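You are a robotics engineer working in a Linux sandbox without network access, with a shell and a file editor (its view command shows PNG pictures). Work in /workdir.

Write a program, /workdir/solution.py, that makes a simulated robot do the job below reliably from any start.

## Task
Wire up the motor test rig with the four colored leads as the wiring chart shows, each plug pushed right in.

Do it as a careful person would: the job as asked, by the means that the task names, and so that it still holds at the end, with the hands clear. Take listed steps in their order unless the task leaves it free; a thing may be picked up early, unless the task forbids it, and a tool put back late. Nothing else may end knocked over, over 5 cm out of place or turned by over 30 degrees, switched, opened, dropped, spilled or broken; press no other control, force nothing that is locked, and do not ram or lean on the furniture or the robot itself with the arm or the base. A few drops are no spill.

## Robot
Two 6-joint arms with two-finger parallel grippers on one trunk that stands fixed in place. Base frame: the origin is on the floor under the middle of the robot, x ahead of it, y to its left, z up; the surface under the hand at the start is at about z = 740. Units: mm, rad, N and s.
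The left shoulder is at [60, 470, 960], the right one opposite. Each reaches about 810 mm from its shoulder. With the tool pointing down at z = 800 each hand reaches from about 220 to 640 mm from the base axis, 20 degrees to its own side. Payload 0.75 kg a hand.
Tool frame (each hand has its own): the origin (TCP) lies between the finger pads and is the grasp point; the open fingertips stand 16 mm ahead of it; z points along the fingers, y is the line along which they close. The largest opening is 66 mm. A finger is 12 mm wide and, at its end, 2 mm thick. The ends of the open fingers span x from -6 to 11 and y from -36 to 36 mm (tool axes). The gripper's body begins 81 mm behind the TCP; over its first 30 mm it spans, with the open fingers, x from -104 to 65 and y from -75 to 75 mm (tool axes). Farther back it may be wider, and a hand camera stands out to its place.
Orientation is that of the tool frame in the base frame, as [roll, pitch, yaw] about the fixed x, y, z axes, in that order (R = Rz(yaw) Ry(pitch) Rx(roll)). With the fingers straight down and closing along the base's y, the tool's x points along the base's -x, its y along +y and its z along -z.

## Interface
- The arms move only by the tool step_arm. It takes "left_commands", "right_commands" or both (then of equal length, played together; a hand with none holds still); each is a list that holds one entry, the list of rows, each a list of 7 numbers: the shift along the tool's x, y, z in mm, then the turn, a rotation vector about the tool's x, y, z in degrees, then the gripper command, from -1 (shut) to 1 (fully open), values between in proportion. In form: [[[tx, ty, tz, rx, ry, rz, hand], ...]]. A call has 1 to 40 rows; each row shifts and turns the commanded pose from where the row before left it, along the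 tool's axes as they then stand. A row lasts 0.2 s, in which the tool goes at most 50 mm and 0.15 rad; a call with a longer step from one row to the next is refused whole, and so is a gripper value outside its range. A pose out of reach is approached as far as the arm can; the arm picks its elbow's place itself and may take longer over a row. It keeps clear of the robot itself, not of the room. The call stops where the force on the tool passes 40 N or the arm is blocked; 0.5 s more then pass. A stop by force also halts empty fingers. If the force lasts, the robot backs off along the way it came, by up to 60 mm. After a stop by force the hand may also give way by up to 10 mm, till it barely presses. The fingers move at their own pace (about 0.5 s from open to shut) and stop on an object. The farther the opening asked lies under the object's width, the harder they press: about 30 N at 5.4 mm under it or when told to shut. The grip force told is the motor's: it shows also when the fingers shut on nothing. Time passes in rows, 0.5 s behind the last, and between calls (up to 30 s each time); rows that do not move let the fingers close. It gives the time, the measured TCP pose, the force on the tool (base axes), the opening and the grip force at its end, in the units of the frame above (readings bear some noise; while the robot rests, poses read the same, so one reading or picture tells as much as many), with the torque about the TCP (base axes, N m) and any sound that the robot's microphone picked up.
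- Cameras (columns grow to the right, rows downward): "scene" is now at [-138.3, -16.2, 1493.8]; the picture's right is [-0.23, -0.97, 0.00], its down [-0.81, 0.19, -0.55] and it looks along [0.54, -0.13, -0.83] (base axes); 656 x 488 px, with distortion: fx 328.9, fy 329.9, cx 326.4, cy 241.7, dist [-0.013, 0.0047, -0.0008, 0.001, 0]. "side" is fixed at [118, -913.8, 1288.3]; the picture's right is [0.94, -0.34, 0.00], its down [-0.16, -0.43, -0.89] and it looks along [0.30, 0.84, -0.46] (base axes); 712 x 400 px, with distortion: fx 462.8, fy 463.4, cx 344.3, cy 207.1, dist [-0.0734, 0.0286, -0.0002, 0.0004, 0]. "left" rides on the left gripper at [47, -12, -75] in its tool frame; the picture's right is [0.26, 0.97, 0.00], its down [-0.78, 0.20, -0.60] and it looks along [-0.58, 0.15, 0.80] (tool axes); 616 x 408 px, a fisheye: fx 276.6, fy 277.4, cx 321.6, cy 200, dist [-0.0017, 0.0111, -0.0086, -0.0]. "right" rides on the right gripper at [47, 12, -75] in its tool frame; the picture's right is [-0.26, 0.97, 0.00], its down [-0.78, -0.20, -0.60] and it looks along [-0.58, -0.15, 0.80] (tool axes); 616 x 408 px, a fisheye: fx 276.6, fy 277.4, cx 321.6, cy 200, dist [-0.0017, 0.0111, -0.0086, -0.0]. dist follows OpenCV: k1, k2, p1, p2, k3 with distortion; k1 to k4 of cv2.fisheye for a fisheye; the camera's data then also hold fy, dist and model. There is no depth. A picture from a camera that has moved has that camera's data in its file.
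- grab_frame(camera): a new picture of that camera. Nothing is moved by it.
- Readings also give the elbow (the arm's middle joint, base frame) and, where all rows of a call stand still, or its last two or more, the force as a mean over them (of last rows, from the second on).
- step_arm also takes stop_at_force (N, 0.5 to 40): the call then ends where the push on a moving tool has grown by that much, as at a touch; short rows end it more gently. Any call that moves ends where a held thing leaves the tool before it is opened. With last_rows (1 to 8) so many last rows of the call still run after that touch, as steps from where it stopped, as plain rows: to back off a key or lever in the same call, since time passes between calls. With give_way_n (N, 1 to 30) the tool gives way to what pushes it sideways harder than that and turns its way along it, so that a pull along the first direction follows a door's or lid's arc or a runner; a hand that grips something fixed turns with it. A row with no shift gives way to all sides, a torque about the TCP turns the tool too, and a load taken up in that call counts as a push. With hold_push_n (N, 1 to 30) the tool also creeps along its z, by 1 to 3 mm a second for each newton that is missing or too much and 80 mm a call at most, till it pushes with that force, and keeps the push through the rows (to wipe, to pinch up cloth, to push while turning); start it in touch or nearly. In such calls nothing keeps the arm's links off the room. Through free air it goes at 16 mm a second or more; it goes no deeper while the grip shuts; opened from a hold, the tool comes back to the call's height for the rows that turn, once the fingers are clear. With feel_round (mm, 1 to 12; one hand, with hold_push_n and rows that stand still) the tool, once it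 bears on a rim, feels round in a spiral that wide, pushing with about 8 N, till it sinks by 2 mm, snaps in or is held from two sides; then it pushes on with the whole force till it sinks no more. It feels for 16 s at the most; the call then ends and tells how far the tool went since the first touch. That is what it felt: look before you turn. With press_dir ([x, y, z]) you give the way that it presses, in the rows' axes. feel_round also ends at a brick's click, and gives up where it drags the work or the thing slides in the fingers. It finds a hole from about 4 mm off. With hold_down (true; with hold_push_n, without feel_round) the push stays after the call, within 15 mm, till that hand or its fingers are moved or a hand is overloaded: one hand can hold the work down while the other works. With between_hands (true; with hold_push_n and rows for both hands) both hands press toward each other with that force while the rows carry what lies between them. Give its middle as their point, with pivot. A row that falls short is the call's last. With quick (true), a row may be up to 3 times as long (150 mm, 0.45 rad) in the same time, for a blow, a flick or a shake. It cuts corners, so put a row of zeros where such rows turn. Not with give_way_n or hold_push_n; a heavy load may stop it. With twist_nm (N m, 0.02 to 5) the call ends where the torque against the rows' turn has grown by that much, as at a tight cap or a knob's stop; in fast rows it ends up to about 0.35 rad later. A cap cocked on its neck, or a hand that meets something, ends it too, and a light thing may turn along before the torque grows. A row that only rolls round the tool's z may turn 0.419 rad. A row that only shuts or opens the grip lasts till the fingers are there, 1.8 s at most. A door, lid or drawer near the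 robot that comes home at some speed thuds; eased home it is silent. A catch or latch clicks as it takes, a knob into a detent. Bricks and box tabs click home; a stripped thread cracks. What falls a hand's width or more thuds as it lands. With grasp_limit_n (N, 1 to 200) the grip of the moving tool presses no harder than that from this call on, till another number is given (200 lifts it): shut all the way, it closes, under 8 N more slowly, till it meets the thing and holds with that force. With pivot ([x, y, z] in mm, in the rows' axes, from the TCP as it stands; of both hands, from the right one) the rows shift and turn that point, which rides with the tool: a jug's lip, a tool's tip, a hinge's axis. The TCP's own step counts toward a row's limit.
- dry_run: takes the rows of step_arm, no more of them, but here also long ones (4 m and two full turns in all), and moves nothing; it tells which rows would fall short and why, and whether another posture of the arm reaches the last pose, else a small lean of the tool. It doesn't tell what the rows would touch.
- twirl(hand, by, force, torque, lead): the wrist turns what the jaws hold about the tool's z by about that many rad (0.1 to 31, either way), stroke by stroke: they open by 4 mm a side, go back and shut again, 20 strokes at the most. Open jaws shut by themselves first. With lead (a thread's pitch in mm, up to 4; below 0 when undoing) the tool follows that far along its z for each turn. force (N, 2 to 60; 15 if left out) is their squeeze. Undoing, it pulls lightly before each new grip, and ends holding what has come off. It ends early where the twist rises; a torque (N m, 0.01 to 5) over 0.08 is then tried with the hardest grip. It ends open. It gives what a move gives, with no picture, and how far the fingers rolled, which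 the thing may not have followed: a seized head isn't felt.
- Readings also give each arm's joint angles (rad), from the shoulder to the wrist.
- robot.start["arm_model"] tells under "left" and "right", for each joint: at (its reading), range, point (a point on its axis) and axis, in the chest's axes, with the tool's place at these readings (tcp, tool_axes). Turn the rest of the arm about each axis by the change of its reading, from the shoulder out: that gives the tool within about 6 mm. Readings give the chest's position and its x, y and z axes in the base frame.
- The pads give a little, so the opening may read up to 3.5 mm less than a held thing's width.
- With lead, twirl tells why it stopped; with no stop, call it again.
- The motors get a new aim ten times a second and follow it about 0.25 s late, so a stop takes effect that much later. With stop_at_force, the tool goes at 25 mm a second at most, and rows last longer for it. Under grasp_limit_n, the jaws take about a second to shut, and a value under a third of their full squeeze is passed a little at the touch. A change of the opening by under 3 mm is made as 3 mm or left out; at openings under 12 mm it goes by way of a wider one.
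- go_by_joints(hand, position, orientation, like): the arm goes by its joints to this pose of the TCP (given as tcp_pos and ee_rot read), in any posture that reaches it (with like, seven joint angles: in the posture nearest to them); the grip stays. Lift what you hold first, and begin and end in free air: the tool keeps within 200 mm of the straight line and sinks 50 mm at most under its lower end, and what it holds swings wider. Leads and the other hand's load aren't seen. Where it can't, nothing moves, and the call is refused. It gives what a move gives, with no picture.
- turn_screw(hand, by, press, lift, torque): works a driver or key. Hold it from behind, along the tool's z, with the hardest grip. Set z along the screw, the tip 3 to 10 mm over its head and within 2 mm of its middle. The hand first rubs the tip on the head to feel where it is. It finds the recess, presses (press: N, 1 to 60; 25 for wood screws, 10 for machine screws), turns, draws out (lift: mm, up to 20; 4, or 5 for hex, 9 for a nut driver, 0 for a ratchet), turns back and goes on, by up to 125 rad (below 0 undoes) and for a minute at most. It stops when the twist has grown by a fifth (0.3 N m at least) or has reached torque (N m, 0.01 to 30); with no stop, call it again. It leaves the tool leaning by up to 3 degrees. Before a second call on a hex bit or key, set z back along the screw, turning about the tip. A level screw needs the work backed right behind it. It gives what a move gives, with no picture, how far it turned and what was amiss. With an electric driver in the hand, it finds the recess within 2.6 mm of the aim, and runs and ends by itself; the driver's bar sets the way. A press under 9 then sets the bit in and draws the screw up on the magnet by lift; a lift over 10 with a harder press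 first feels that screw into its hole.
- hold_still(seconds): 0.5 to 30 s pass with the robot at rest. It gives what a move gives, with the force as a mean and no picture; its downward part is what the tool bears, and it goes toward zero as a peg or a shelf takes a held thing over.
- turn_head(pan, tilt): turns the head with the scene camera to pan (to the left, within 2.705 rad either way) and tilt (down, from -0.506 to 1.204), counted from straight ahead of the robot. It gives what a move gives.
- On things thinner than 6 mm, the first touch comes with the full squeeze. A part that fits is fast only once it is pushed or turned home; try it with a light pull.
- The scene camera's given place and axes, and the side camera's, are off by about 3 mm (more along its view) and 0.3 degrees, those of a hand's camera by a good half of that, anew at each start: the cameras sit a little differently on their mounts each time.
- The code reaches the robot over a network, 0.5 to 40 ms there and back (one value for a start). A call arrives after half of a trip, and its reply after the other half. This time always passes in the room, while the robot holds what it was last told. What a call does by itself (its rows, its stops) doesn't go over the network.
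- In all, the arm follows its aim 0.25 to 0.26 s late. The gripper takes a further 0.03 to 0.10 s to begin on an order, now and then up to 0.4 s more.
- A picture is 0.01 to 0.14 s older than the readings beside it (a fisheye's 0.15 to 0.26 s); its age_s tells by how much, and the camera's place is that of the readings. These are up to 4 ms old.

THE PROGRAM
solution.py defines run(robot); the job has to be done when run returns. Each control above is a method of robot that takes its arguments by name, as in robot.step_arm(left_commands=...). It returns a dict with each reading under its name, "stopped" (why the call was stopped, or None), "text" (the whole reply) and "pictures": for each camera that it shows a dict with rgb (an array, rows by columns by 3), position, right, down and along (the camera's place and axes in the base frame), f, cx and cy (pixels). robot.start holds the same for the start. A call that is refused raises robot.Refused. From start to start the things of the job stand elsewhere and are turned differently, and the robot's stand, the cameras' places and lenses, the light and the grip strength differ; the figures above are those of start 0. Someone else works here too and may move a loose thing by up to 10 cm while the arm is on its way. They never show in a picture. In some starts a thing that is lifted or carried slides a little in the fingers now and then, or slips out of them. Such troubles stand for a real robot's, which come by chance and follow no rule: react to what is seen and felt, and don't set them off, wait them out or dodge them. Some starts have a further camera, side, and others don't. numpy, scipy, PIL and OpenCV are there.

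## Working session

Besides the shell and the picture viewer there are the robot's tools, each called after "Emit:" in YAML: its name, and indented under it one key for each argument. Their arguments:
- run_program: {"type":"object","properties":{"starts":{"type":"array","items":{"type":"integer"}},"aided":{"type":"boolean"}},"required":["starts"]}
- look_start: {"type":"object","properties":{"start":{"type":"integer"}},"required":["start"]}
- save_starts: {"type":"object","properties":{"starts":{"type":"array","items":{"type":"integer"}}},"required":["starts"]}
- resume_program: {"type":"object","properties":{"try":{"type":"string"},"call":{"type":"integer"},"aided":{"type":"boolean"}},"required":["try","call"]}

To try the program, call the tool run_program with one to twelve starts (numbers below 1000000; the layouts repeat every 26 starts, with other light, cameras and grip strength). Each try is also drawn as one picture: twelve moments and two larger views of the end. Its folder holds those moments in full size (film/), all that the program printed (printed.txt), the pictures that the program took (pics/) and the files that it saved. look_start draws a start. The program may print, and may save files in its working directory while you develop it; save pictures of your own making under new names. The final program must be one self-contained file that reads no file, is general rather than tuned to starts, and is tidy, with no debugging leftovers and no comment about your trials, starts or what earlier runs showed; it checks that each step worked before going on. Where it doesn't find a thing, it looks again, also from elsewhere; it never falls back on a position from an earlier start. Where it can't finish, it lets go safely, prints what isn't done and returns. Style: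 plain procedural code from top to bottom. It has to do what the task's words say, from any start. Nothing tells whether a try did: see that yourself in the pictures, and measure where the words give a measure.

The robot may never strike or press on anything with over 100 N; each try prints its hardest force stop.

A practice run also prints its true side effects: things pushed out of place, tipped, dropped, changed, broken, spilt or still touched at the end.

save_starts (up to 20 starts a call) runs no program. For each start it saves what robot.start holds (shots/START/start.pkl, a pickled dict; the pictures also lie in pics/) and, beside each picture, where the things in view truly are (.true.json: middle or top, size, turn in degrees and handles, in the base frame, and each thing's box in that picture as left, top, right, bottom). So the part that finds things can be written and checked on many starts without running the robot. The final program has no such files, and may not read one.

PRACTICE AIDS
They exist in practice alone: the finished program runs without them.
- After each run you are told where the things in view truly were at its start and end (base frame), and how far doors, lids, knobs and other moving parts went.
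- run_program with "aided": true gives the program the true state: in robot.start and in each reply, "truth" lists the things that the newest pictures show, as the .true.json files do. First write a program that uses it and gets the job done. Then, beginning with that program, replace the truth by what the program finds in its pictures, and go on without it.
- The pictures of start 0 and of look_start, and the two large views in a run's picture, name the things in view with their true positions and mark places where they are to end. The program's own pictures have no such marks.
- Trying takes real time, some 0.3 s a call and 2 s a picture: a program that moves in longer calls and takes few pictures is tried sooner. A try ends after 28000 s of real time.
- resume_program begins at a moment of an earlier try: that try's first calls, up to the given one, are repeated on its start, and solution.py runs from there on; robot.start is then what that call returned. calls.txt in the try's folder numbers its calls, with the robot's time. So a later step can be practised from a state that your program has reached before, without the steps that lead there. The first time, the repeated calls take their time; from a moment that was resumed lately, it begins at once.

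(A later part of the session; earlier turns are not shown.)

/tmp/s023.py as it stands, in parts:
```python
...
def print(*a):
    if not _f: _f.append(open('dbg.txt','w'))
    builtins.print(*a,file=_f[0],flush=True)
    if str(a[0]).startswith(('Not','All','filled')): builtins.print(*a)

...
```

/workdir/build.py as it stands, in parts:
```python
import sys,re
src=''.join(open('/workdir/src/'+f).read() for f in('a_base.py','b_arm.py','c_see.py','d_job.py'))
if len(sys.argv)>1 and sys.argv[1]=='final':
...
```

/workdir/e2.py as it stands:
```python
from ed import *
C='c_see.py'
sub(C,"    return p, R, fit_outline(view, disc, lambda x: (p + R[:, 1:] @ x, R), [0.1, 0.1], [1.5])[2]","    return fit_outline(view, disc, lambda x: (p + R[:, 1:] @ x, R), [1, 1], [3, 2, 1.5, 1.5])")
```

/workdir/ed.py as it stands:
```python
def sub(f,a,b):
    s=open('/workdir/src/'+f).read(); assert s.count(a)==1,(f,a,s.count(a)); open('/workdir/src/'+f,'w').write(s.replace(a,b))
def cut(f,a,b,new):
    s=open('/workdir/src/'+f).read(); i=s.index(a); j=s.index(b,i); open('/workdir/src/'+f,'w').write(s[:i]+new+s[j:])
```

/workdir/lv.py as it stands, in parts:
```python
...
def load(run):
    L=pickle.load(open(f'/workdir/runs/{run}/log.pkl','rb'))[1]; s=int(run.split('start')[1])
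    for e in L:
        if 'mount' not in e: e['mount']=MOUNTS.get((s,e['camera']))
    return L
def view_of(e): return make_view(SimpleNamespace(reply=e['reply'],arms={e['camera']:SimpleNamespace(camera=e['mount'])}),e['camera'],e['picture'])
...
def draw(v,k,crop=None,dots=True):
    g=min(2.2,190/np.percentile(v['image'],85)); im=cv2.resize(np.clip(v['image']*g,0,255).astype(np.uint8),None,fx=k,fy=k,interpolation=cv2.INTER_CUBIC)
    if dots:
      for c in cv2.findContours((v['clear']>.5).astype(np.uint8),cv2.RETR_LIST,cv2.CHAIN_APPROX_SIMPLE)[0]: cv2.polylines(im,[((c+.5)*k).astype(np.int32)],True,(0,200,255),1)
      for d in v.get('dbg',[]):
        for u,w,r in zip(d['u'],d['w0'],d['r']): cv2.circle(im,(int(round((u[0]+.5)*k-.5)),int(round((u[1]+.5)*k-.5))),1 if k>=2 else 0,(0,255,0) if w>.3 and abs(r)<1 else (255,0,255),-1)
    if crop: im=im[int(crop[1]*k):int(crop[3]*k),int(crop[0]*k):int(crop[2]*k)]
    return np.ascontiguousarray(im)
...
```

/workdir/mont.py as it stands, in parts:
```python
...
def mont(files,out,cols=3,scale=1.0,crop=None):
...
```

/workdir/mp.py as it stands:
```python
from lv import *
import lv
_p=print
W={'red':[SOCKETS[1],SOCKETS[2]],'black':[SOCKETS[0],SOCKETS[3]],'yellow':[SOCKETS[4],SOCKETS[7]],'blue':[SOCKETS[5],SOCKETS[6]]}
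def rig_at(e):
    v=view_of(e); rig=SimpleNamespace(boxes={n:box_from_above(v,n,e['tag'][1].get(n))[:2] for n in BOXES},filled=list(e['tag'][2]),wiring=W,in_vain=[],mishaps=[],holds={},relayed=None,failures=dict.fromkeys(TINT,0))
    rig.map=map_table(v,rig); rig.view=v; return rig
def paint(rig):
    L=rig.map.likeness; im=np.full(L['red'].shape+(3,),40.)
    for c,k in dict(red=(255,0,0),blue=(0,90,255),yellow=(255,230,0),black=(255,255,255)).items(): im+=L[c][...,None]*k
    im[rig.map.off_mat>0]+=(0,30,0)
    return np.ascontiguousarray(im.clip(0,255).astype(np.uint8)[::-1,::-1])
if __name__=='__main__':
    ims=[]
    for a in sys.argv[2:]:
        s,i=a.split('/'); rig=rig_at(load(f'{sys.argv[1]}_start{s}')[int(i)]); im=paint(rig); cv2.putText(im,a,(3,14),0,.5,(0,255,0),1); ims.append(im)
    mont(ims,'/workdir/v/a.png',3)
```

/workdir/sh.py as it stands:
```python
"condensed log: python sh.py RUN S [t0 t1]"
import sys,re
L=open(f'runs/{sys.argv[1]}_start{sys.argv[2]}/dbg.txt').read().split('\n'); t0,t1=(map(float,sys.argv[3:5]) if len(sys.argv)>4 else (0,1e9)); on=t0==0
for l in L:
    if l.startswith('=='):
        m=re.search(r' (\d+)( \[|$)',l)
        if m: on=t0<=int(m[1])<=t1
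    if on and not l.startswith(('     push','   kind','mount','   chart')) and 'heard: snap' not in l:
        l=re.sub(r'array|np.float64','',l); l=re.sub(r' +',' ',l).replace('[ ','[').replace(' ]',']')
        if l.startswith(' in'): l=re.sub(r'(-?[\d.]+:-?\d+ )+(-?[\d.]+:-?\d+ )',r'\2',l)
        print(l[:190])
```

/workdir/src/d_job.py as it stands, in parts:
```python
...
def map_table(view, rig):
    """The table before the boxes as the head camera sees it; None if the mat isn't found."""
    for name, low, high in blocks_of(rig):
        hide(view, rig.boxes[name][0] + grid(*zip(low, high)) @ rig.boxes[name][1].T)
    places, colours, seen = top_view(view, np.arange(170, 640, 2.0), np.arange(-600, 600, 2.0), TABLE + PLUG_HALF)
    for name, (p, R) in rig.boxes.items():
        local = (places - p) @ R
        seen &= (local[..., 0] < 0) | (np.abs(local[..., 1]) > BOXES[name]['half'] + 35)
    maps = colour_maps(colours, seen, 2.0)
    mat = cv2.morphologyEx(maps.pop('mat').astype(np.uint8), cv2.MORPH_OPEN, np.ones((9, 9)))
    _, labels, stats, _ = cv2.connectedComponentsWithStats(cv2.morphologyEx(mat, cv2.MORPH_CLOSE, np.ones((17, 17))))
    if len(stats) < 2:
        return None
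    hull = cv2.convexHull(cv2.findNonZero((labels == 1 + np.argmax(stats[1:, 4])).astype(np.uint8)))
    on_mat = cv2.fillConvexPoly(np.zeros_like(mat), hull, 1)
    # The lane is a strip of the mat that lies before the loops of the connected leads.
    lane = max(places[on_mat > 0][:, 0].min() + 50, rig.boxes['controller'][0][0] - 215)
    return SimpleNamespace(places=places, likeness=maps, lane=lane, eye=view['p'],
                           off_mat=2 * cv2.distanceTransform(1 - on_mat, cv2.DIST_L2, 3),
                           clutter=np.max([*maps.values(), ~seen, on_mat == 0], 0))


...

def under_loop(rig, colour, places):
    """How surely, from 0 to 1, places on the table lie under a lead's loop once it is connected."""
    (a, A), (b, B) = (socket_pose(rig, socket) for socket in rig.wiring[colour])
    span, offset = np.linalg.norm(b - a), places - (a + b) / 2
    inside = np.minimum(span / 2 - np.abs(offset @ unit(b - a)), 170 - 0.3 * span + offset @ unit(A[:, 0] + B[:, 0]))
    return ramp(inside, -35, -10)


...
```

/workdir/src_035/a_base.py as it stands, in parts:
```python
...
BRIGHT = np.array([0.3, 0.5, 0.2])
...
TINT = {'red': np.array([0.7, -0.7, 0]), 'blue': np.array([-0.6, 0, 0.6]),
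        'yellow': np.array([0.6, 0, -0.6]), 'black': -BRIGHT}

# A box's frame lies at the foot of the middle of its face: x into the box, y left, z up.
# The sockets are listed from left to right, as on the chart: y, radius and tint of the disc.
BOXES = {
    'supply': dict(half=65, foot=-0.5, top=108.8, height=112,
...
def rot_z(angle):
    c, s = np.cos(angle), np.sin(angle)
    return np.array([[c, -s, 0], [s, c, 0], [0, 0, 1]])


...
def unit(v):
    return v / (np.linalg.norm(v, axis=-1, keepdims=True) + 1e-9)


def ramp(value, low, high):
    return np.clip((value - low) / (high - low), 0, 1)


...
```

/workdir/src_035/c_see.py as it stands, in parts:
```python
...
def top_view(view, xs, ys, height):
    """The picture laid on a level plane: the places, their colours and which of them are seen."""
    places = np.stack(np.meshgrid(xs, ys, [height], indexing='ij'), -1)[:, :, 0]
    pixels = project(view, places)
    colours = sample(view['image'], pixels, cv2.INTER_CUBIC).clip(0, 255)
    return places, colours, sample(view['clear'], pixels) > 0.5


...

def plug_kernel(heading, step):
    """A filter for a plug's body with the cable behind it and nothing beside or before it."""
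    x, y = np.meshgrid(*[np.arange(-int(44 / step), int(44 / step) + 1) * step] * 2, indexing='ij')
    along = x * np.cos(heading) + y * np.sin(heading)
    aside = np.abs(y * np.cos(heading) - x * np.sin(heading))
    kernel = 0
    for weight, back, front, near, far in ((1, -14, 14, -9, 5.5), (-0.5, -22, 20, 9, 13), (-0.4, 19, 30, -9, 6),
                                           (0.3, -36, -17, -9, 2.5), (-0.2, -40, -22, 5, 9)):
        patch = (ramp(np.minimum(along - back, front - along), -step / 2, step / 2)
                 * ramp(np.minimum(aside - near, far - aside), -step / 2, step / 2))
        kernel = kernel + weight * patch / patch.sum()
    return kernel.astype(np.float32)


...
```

View /workdir/v/a.png

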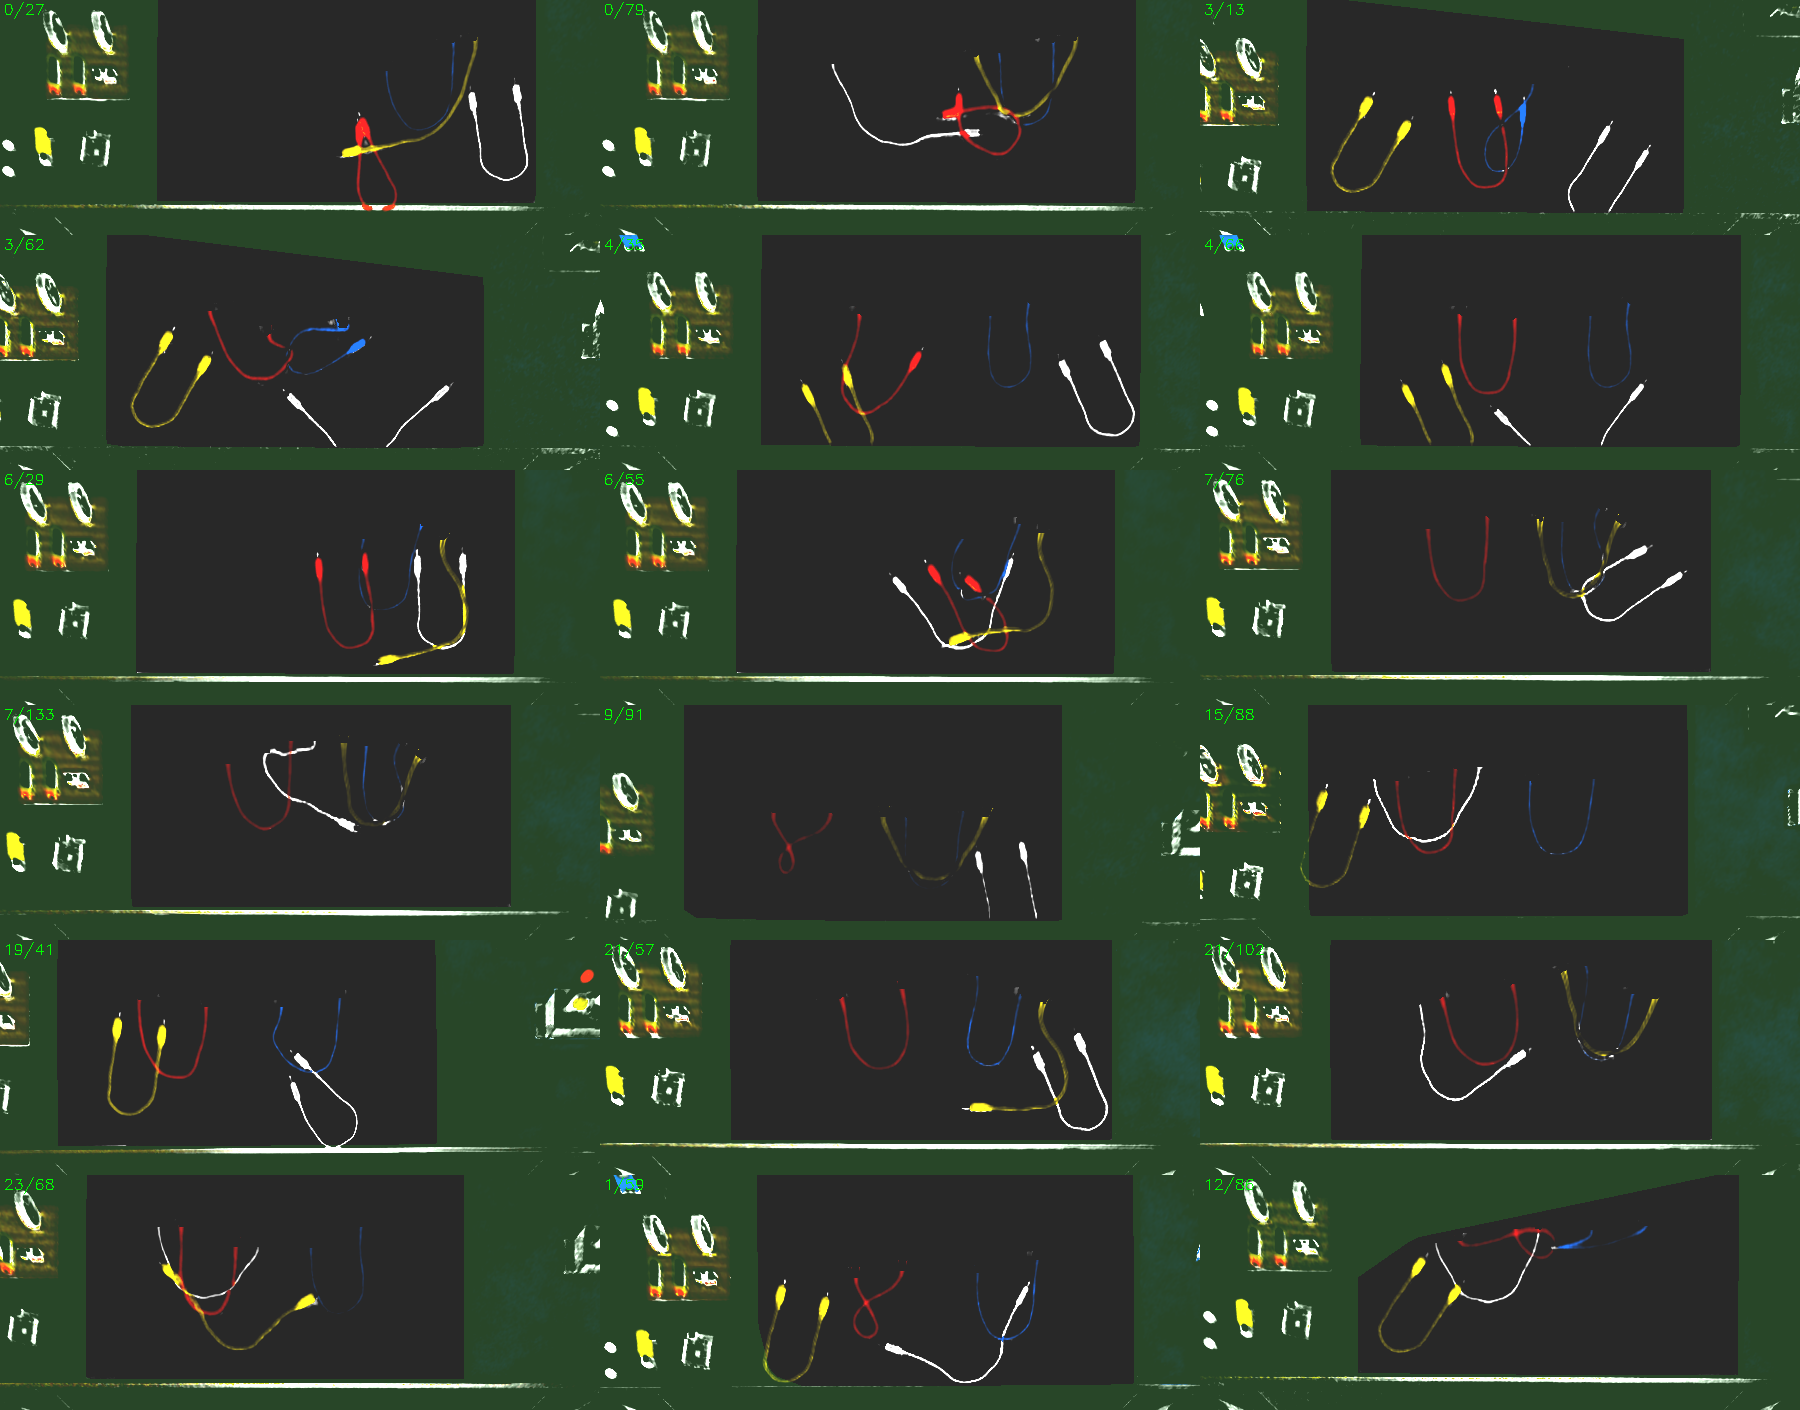

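```bash
cd /workdir; cat > cm.py <<'E'
from mp import *
for s in (0,1,3,4,6,7,9,12,15,19,21,23):
    e=load(f'035_start{s}')[0]; rig=rig_at(e)
    places,col,seen=top_view(rig.view,np.arange(170,640,2.0),np.arange(-600,600,2.0),745.5)
    bg=cv2.medianBlur(col.astype(np.uint8),17).astype(np.float32); D=(col-bg)/(bg+10); on=rig.map.off_mat==0
    o=[]
    for c in TINT:
        L=rig.map.likeness[c]; plug=cv2.erode((L>.6).astype(np.uint8),np.ones((3,3)))>0
        thin=(L>.12)&(cv2.dilate(plug.astype(np.uint8),np.ones((9,9)))==0)&on
        m=np.median(D[thin],0); o.append('%s %s %.2f'%(c[:3],np.round(100*unit(m)).astype(int),np.linalg.norm(m)))
    free=(cv2.dilate((rig.map.clutter>.1).astype(np.uint8),np.ones((9,9)))==0)
    print(s,' '.join(o),'noise %.3f %.3f'%tuple(np.percentile(np.linalg.norm(D[free],axis=-1),[50,99])))
E
python cm.py
```

```text
0 red [ 20 -68 -70] 0.46 blu [-77 -62 -13] 0.58 yel [ 86  20 -47] 0.36 bla [-61 -55 -58] 0.86 noise 0.021 0.092
1 red [  3 -69 -73] 0.48 blu [-78 -61 -16] 0.62 yel [ 82  17 -54] 0.31 bla [-60 -55 -58] 0.93 noise 0.021 0.090
3 red [ 18 -67 -72] 0.52 blu [-78 -61 -12] 0.59 yel [ 72  -1 -69] 0.34 bla [-58 -56 -59] 0.86 noise 0.034 0.122
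4 red [ 16 -68 -71] 0.43 blu [-76 -62 -19] 0.58 yel [ 88  27 -39] 0.34 bla [-58 -55 -61] 0.80 noise 0.024 0.093
6 red [ 10 -68 -72] 0.47 blu [-77 -61 -16] 0.58 yel [ 86  21 -46] 0.37 bla [-59 -55 -59] 0.86 noise 0.015 0.078
7 red [ -2 -69 -73] 0.51 blu [-77 -60 -22] 0.61 yel [ 83  16 -54] 0.29 bla [-61 -54 -58] 0.83 noise 0.021 0.080
9 red [  5 -67 -74] 0.38 blu [-80 -59 -14] 0.47 yel [ 90  13 -42] 0.28 bla [-60 -54 -59] 0.73 noise 0.026 0.185
12 red [  5 -65 -76] 0.49 blu [-80 -60  -6] 0.52 yel [  5 -66 -75] 0.88 bla [-59 -54 -60] 0.86 noise 0.024 0.092
15 red [-13 -67 -73] 0.57 blu [-75 -61 -24] 0.68 yel [  4 -20 -98] 0.28 bla [-58 -55 -60] 0.94 noise 0.017 0.080
19 red [ 18 -68 -71] 0.48 blu [-77 -61 -20] 0.61 yel [ 81  11 -58] 0.37 bla [-60 -56 -56] 0.85 noise 0.015 0.073
21 red [  2 -71 -70] 0.48 blu [-77 -60 -20] 0.65 yel [ 88  24 -40] 0.34 bla [-61 -55 -57] 0.91 noise 0.019 0.076
23 red [ 26 -65 -71] 0.43 blu [-77 -63 -12] 0.53 yel [ 61  -9 -79] 0.27 bla [-57 -55 -61] 0.82 noise 0.025 0.089
```

```bash
cd /workdir; python - <<'E'
from ed import *
sub('a_base.py',"""        'yellow': np.array([0.6, 0, -0.6]), 'black': -BRIGHT}
""","""        'yellow': np.array([0.6, 0, -0.6]), 'black': -BRIGHT}
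# By what shares a thin cable changes the mat's red, green and blue.
SHADE = {'red': np.array([0.05, -0.32, -0.34]), 'blue': np.array([-0.43, -0.34, -0.09]),
         'yellow': np.array([0.24, 0.04, -0.18]), 'black': np.array([-0.45, -0.42, -0.45])}
""")
sub('c_see.py',"def plug_kernel(heading, step):",'''def cable_maps(colours, seen, step):
    """Like colour_maps, but for things as thin as a cable: they are told from what surrounds them."""
    colours = np.where(seen[..., None], colours, np.median(colours[seen], 0) if seen.any() else 0)
    around = cv2.medianBlur(colours.astype(np.uint8), int(36 / step) | 1)
    change = (colours - around) / (around + 10.0)
    shades = np.array(list(SHADE.values()))
    along = change @ unit(shades).T
    strength = ramp(along / np.linalg.norm(shades, axis=1), 0.35, 0.75) * (along == along.max(-1, keepdims=True))
    return dict(zip(SHADE, np.moveaxis(strength, -1, 0).astype(np.float32)))


def plug_kernel(heading, step):''')
sub('d_job.py',"""    return SimpleNamespace(places=places, likeness=maps, lane=lane, eye=view['p'],
                           off_mat=2 * cv2.distanceTransform(1 - on_mat, cv2.DIST_L2, 3),
                           clutter=np.max([*maps.values(), ~seen, on_mat == 0], 0))""",
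"""    cables = cable_maps(colours, seen, 2.0)
    return SimpleNamespace(places=places, likeness=maps, cables=cables, lane=lane, eye=view['p'],
                           off_mat=2 * cv2.distanceTransform(1 - on_mat, cv2.DIST_L2, 3),
                           clutter=np.max([*cables.values(), ~seen, on_mat == 0], 0))""")
E
sed -i 's/L=rig.map.likeness; im/L=rig.map.cables; im/' mp.py;  python mp.py 035 0/27 0/79 3/13 3/62 4/35 4/66 6/29 6/55 7/76 7/133 9/91 15/88 19/41 21/57 21/102 23/68 1/59 12/86
```

```text
(no output)
```

View /workdir/v/a.png

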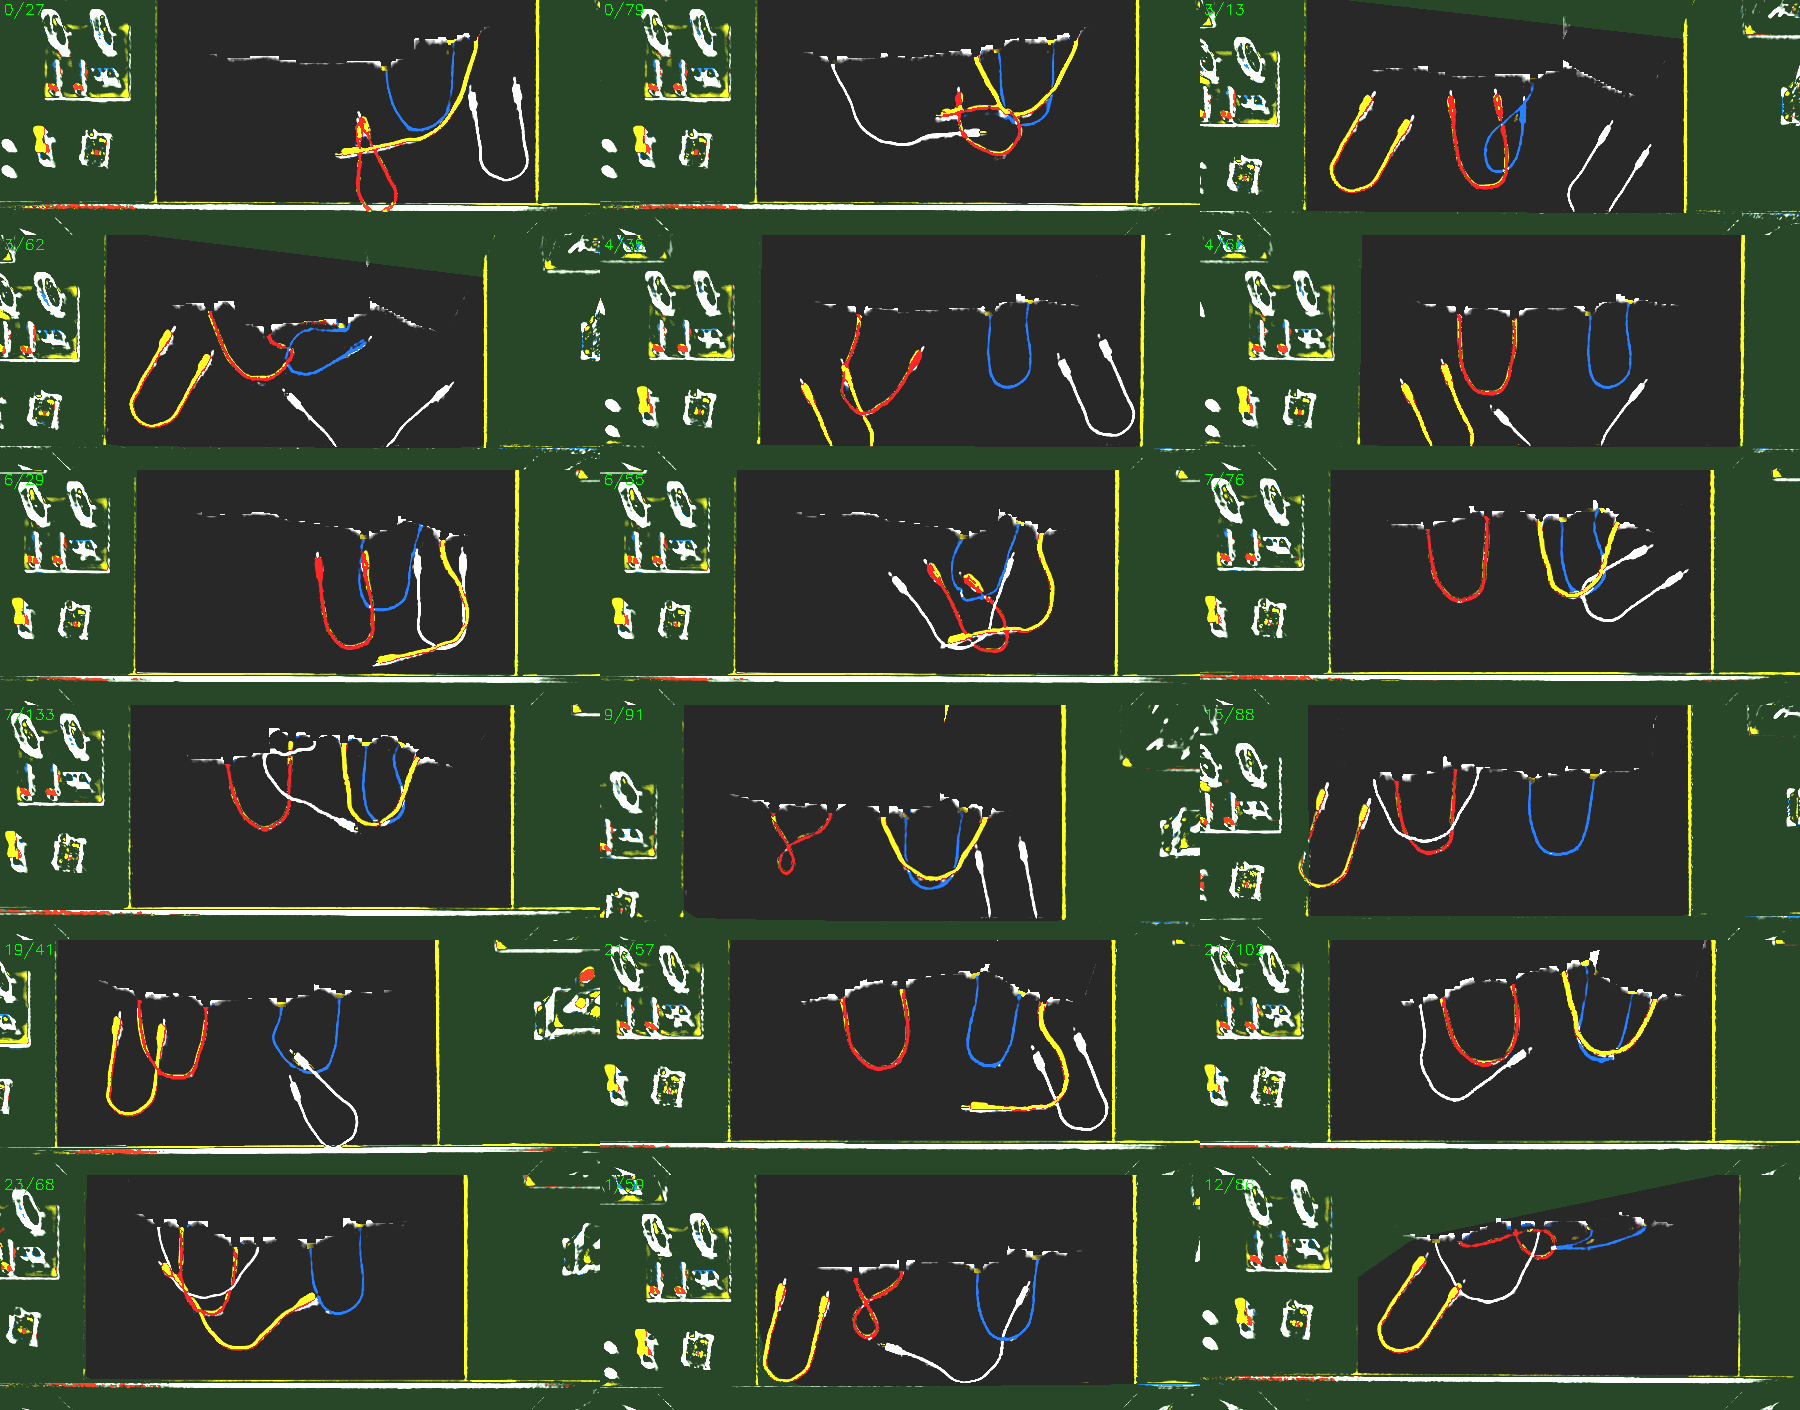

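```bash
cd /workdir; python - <<'E'
from ed import *
cut('c_see.py',"    shades = np.array(list(SHADE.values()))","def plug_kernel",'''    shades = np.array(list(SHADE.values()))
    alike = unit(cv2.GaussianBlur(change, (0, 0), 1.5)) @ unit(shades).T
    strength = ramp(change @ shades.T / np.sum(shades ** 2, 1), 0.35, 0.75) * ramp(alike, 0.7, 0.85)
    strength *= alike == alike.max(-1, keepdims=True)
    return dict(zip(SHADE, np.moveaxis(strength, -1, 0).astype(np.float32)))


''')
sub('d_job.py',"(local[..., 0] < 0) |","(local[..., 0] < -10) |")
E
python mp.py 035 0/27 0/79 3/13 3/62 4/35 6/55 7/76 15/88 23/68
```

```text
(no output)
```

View /workdir/v/a.png

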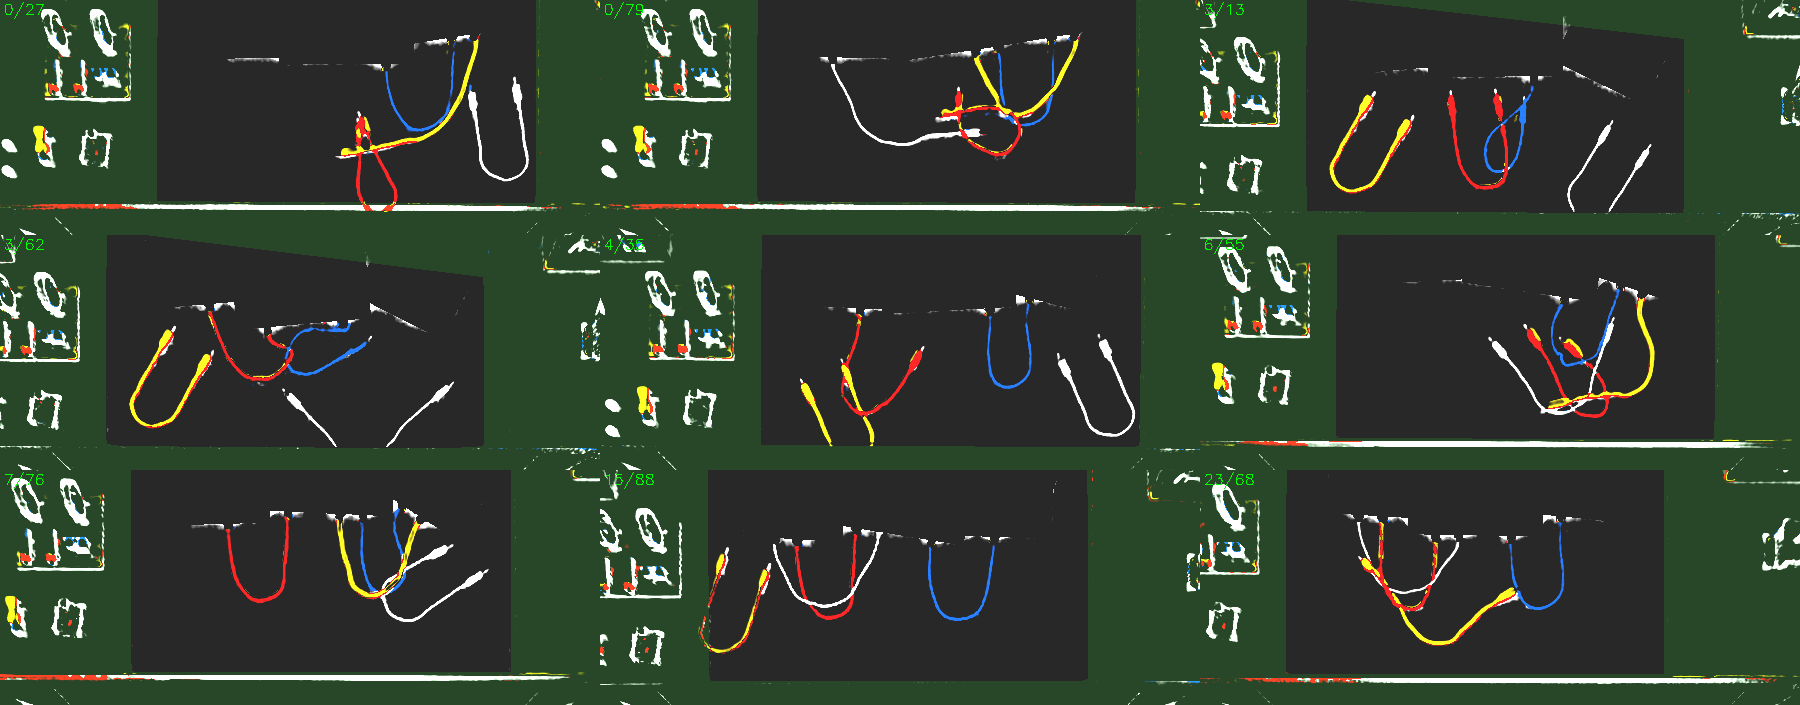

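```bash
cd /workdir; python - <<'E'
from ed import *
sub('d_job.py',"def under_loop(rig, colour, places):",'''def crowding(rig, plug):
    """The length of cable that lies or hovers where the fingers would close around a plug."""
    near = np.linalg.norm(rig.map.places - plug.p, axis=-1) < 80
    R, sight = rot_z(plug.heading), plug.p - rig.map.eye
    local, inside = (rig.map.places[near] - plug.p) @ R, False
    for height in range(0, 37, 6):
        along, aside, _ = (local + height * sight @ R / sight[2]).T
        inside |= (along > -24 - 0.5 * height) & (along < 12) & (np.abs(aside) < 17)
    own = (np.abs(local[:, 1]) < 11) & (local[:, 0] < 38)
    return 0.6 * np.sum(sum(rig.map.cables.values())[near] * inside * ~own)


def under_loop(rig, colour, places):''')
E
cat > crowd.py <<'E'
from mp import *
import pickle as pk, os
R=[]
for s in (0,1,3,4,6,7,9,12,15,19,21,23):
    L=load(f'{sys.argv[1]}_start{s}')
    for i,e in enumerate(L[:-3]):
        if e['tag'][0]=='survey' and L[i+1]['tag'][0]=='hover':
            rig=rig_at(e); pl=L[i+1]['tag'][2]; c=crowding(rig,pl)
            j=max(k for k in range(i+1,i+4) if all(L[m]['tag'][0] in('hover','near') for m in range(i+1,k+1)))
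            R.append((c,s,i,j,L[i+1]['tag'][1],pl,rig.view,L[j]))
R.sort(key=lambda r:-r[0]); print(np.round([r[0] for r in R]).astype(int)); ims=[]
for c,s,i,j,col,pl,v,e in R[:32]:
    _,im,_=top_view(v,np.arange(pl.p[0]+70,pl.p[0]-50,-.6),np.arange(pl.p[1]+36,pl.p[1]-36,-.6),745.5); im=np.clip(im*min(2.2,190/np.percentile(im,85)),0,255).astype(np.uint8)
    x=305 if e['camera']=='left' else 325
    h=draw(view_of(e),1,(x-55,60,x+55,260),False); im=np.ascontiguousarray(np.hstack([im[:200],h])); cv2.putText(im,f"{s}/{i} {col[:3]} {c:.0f}",(3,14),0,.5,(255,255,0),1); ims.append(im)
mont(ims,'/workdir/v/a.png',8)
E
python crowd.py 035
```

```text
[114  92  77  48  47  47  44  42  42  38  29  29  28  25  25  24  23  22  21  20  14  13  12  12  12  12  11  10  10   5   5   4   4   3   2   2   2   2   2   1   1   1   1   1   0   0   0   0   0
   0   0   0   0   0   0   0   0   0   0   0   0   0   0   0   0   0   0   0   0   0   0   0   0   0   0   0   0   0   0   0   0   0   0   0   0   0   0   0   0   0   0   0   0   0   0   0   0   0
   0   0   0   0   0   0   0   0   0   0   0   0   0   0   0   0   0   0   0   0   0   0   0   0   0   0   0   0   0   0   0   0   0   0   0   0   0   0   0   0   0   0   0   0   0]
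```

View /workdir/v/a.png

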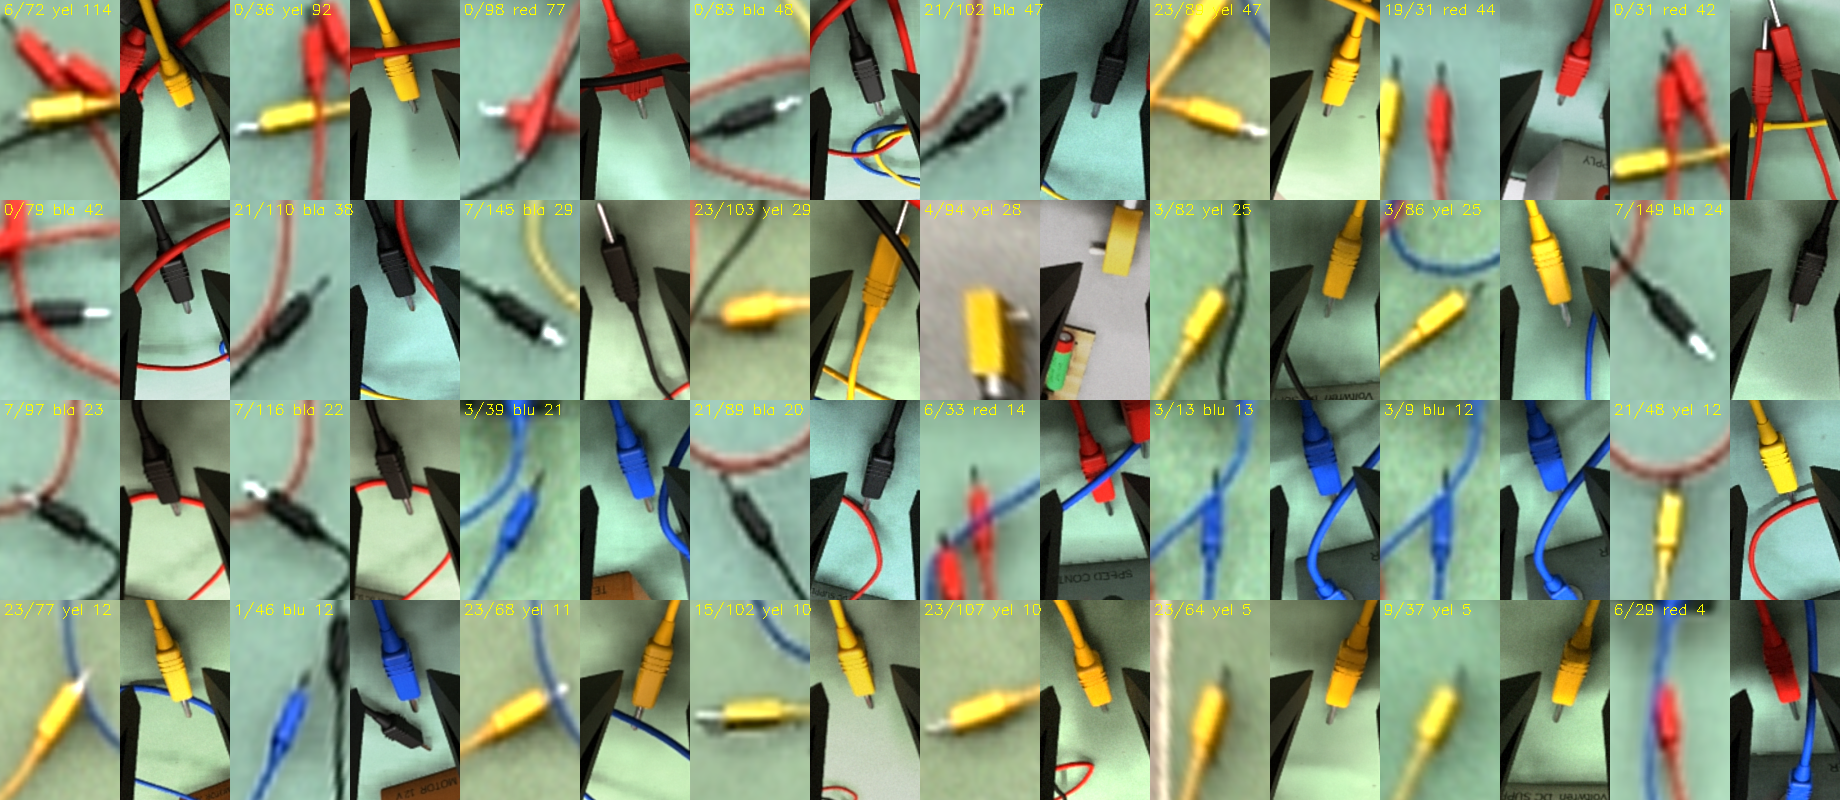

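```bash
cd /workdir; cat > trap.py <<'E'
from mp import *
ims=[]
for a in sys.argv[2:]:
    s,i=map(int,a.split('/')); L=load(f'{sys.argv[1]}_start{s}')
    j=next((k for k in range(i+1,min(i+6,len(L))) if L[k]['tag'][0] in('box','survey')),None)
    if j is None or L[j]['tag'][0]!='box': print(a,'none'); continue
    e=L[j]; x=305 if e['camera']=='left' else 325
    im=draw(view_of(e),1,(x-110,20,x+110,400),False); cv2.putText(im,a,(3,14),0,.5,(255,255,0),1); ims.append(im)
mont(ims,'/workdir/v/a.png',8)
E
python trap.py 035 6/72 0/36 0/83 21/102 21/110 3/39 6/33 3/13 3/9 6/29 23/103 7/97 21/89 21/48 3/17 3/28; python sh.py 035 21 1050 1500 | cut -c1-170 | head -40
```

```text
21/102 none
6/33 none
3/13 none
3/9 none
6/29 none
23/103 none
== black 1081 [(([332., -20.]), -110, 1.23)]
 plan left [332. -20. 745.5] -110 tilt 0.4 False IN- (([390. , -40. , 745.5]), -30) 7.8
 table black ['[327.8 -21.5 752.2] -111 m2.09 s0.84', '[327.1 -23.6 754.4] 72 m1.50 s0.55']
 table black ['[327.8 -18.7 752.5] -110 m2.12 s0.85']
 table black ['[327.7 -17.8 752.1] -110 m2.13 s0.88']
 down [0.8 0.5 -7.5] -9.5 [-3.4 7.4 5.3] 2.3
 grip 9.9 24.3 [0.8 1.1 0.5] [-1. -3.3 1.5] [-4.8 6.2 1.5]
RESULT relay
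 down [1.3 -0.3 0.1] -5.5 [-5. 8.3 6.5] 1.3
== black 1131 [(([406., -38.]), -50, 1.21)]
 plan left [406. -38. 745.5] -50 tilt 0.4 False IN- (([350. , -20. , 745.5]), -30) 7.8
 table black ['[397.9 -42.3 750.1] -53 m2.21 s1.00', '[400. -44.9 750.] 130 m1.49 s0.59']
 table black ['[397.8 -41.8 747.9] -53 m2.27 s1.00', '[399.3 -43.9 749.3] 130 m1.51 s0.53']
 table black ['[397.9 -41.5 747.4] -53 m2.22 s0.96', '[397.5 -41.2 750.3] 129 m1.38 s0.42']
 down [-0. 0.1 -2.3] -4.5 [-3.8 5.7 5.3] 2.0
 grip 9.9 24.0 [0.5 -0.4 1.2] [1.1 -1.1 2.2] [1.6 -2.7 3.1]
RESULT relay
 down [0.6 -0.5 1.4] -3.0 [-3.7 6.8 7.6] 2.0
== black 1172 [(([360., -18.]), -60, 1.23)]
 plan left [360. -18. 745.5] -60 tilt 0.4 False IN- (([410. , -40. , 745.5]), -30) 8.1
 table black ['[353.8 -21.5 749.] -59 m2.24 s1.00', '[355.5 -24.4 748.3] 119 m1.55 s0.61']
 table black ['[353.2 -20.4 747.9] -59 m2.31 s0.99', '[352.4 -19.8 749.6] 120 m1.54 s0.52']
 table black ['[353.2 -20. 747.3] -60 m2.25 s0.95', '[351.3 -17.6 750.1] 121 m1.54 s0.53']
 down [-0. -0.1 -2.2] -4.5 [-1.1 1.7 8.] 1.8
 grip 9.9 23.7 [0.4 -0.7 0.4] [0.9 -1.2 1.4] [-4.3 6.6 2.5]
RESULT relay
 down [0.5 -0.7 0.4] -3.0 [-4.1 6.8 5.5] 1.8
== black 1215 [(([422., -38.]), -40, 1.19)]
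 plan right [422. -38. 745.5] -40 tilt 0.45 False IN- 0 6.0
 table black ['[419.3 -34.6 757.4] -44 m2.19 s0.94']
 table black ['[416.5 -32.9 756.3] -44 m2.13 s0.91', '[418.8 -35. 757.6] 134 m1.44 s0.52']
 table black ['[413.5 -30.1 756.5] -44 m2.04 s0.87', '[417. -32.9 758.4] 131 m1.31 s0.43']
 down [-0.1 -0.1 -6.6] -9.5 [0.1 3.5 8.8] 1.5
 grip 10.2 24.0 [2.1 -1. 0.7] [4.5 -3.9 1.7] [-3.5 -8.9 2.4]
 box IN- [-7.6 0.8 6.3] [0.1 -2.7 1.3] 0.58
 socket moved [0.1 9.7 -1.9] 0.71 tip [-30.6 0.6 28.9] 0.72 1.0 at [-71.2 3.3 1.3]
 socket moved [-3. -2.9 -0.2] 0.62 tip [-30.6 0.6 28.9] 0.57 0.4 at [-22.3 4.3 -3.7]
 socket moved [0.1 -0.4 -0.4] 0.71 tip [-30.6 0.6 28.9] 0.65 0.5 at [-8.4 0.4 0.2]
 in [0. 0.3] [-3.5 -0.3 0.5] 1.9:-19 [1.9 0.4 -1.1] T [0.8 -0.2 -1.] y1 p2 box[643 -67]15
 socket moved [-0.1 0.1 0.2] 0.78 tip [-30.6 0.6 28.9] 0.71 0.6 at [-10. -1.3 0.3]
```

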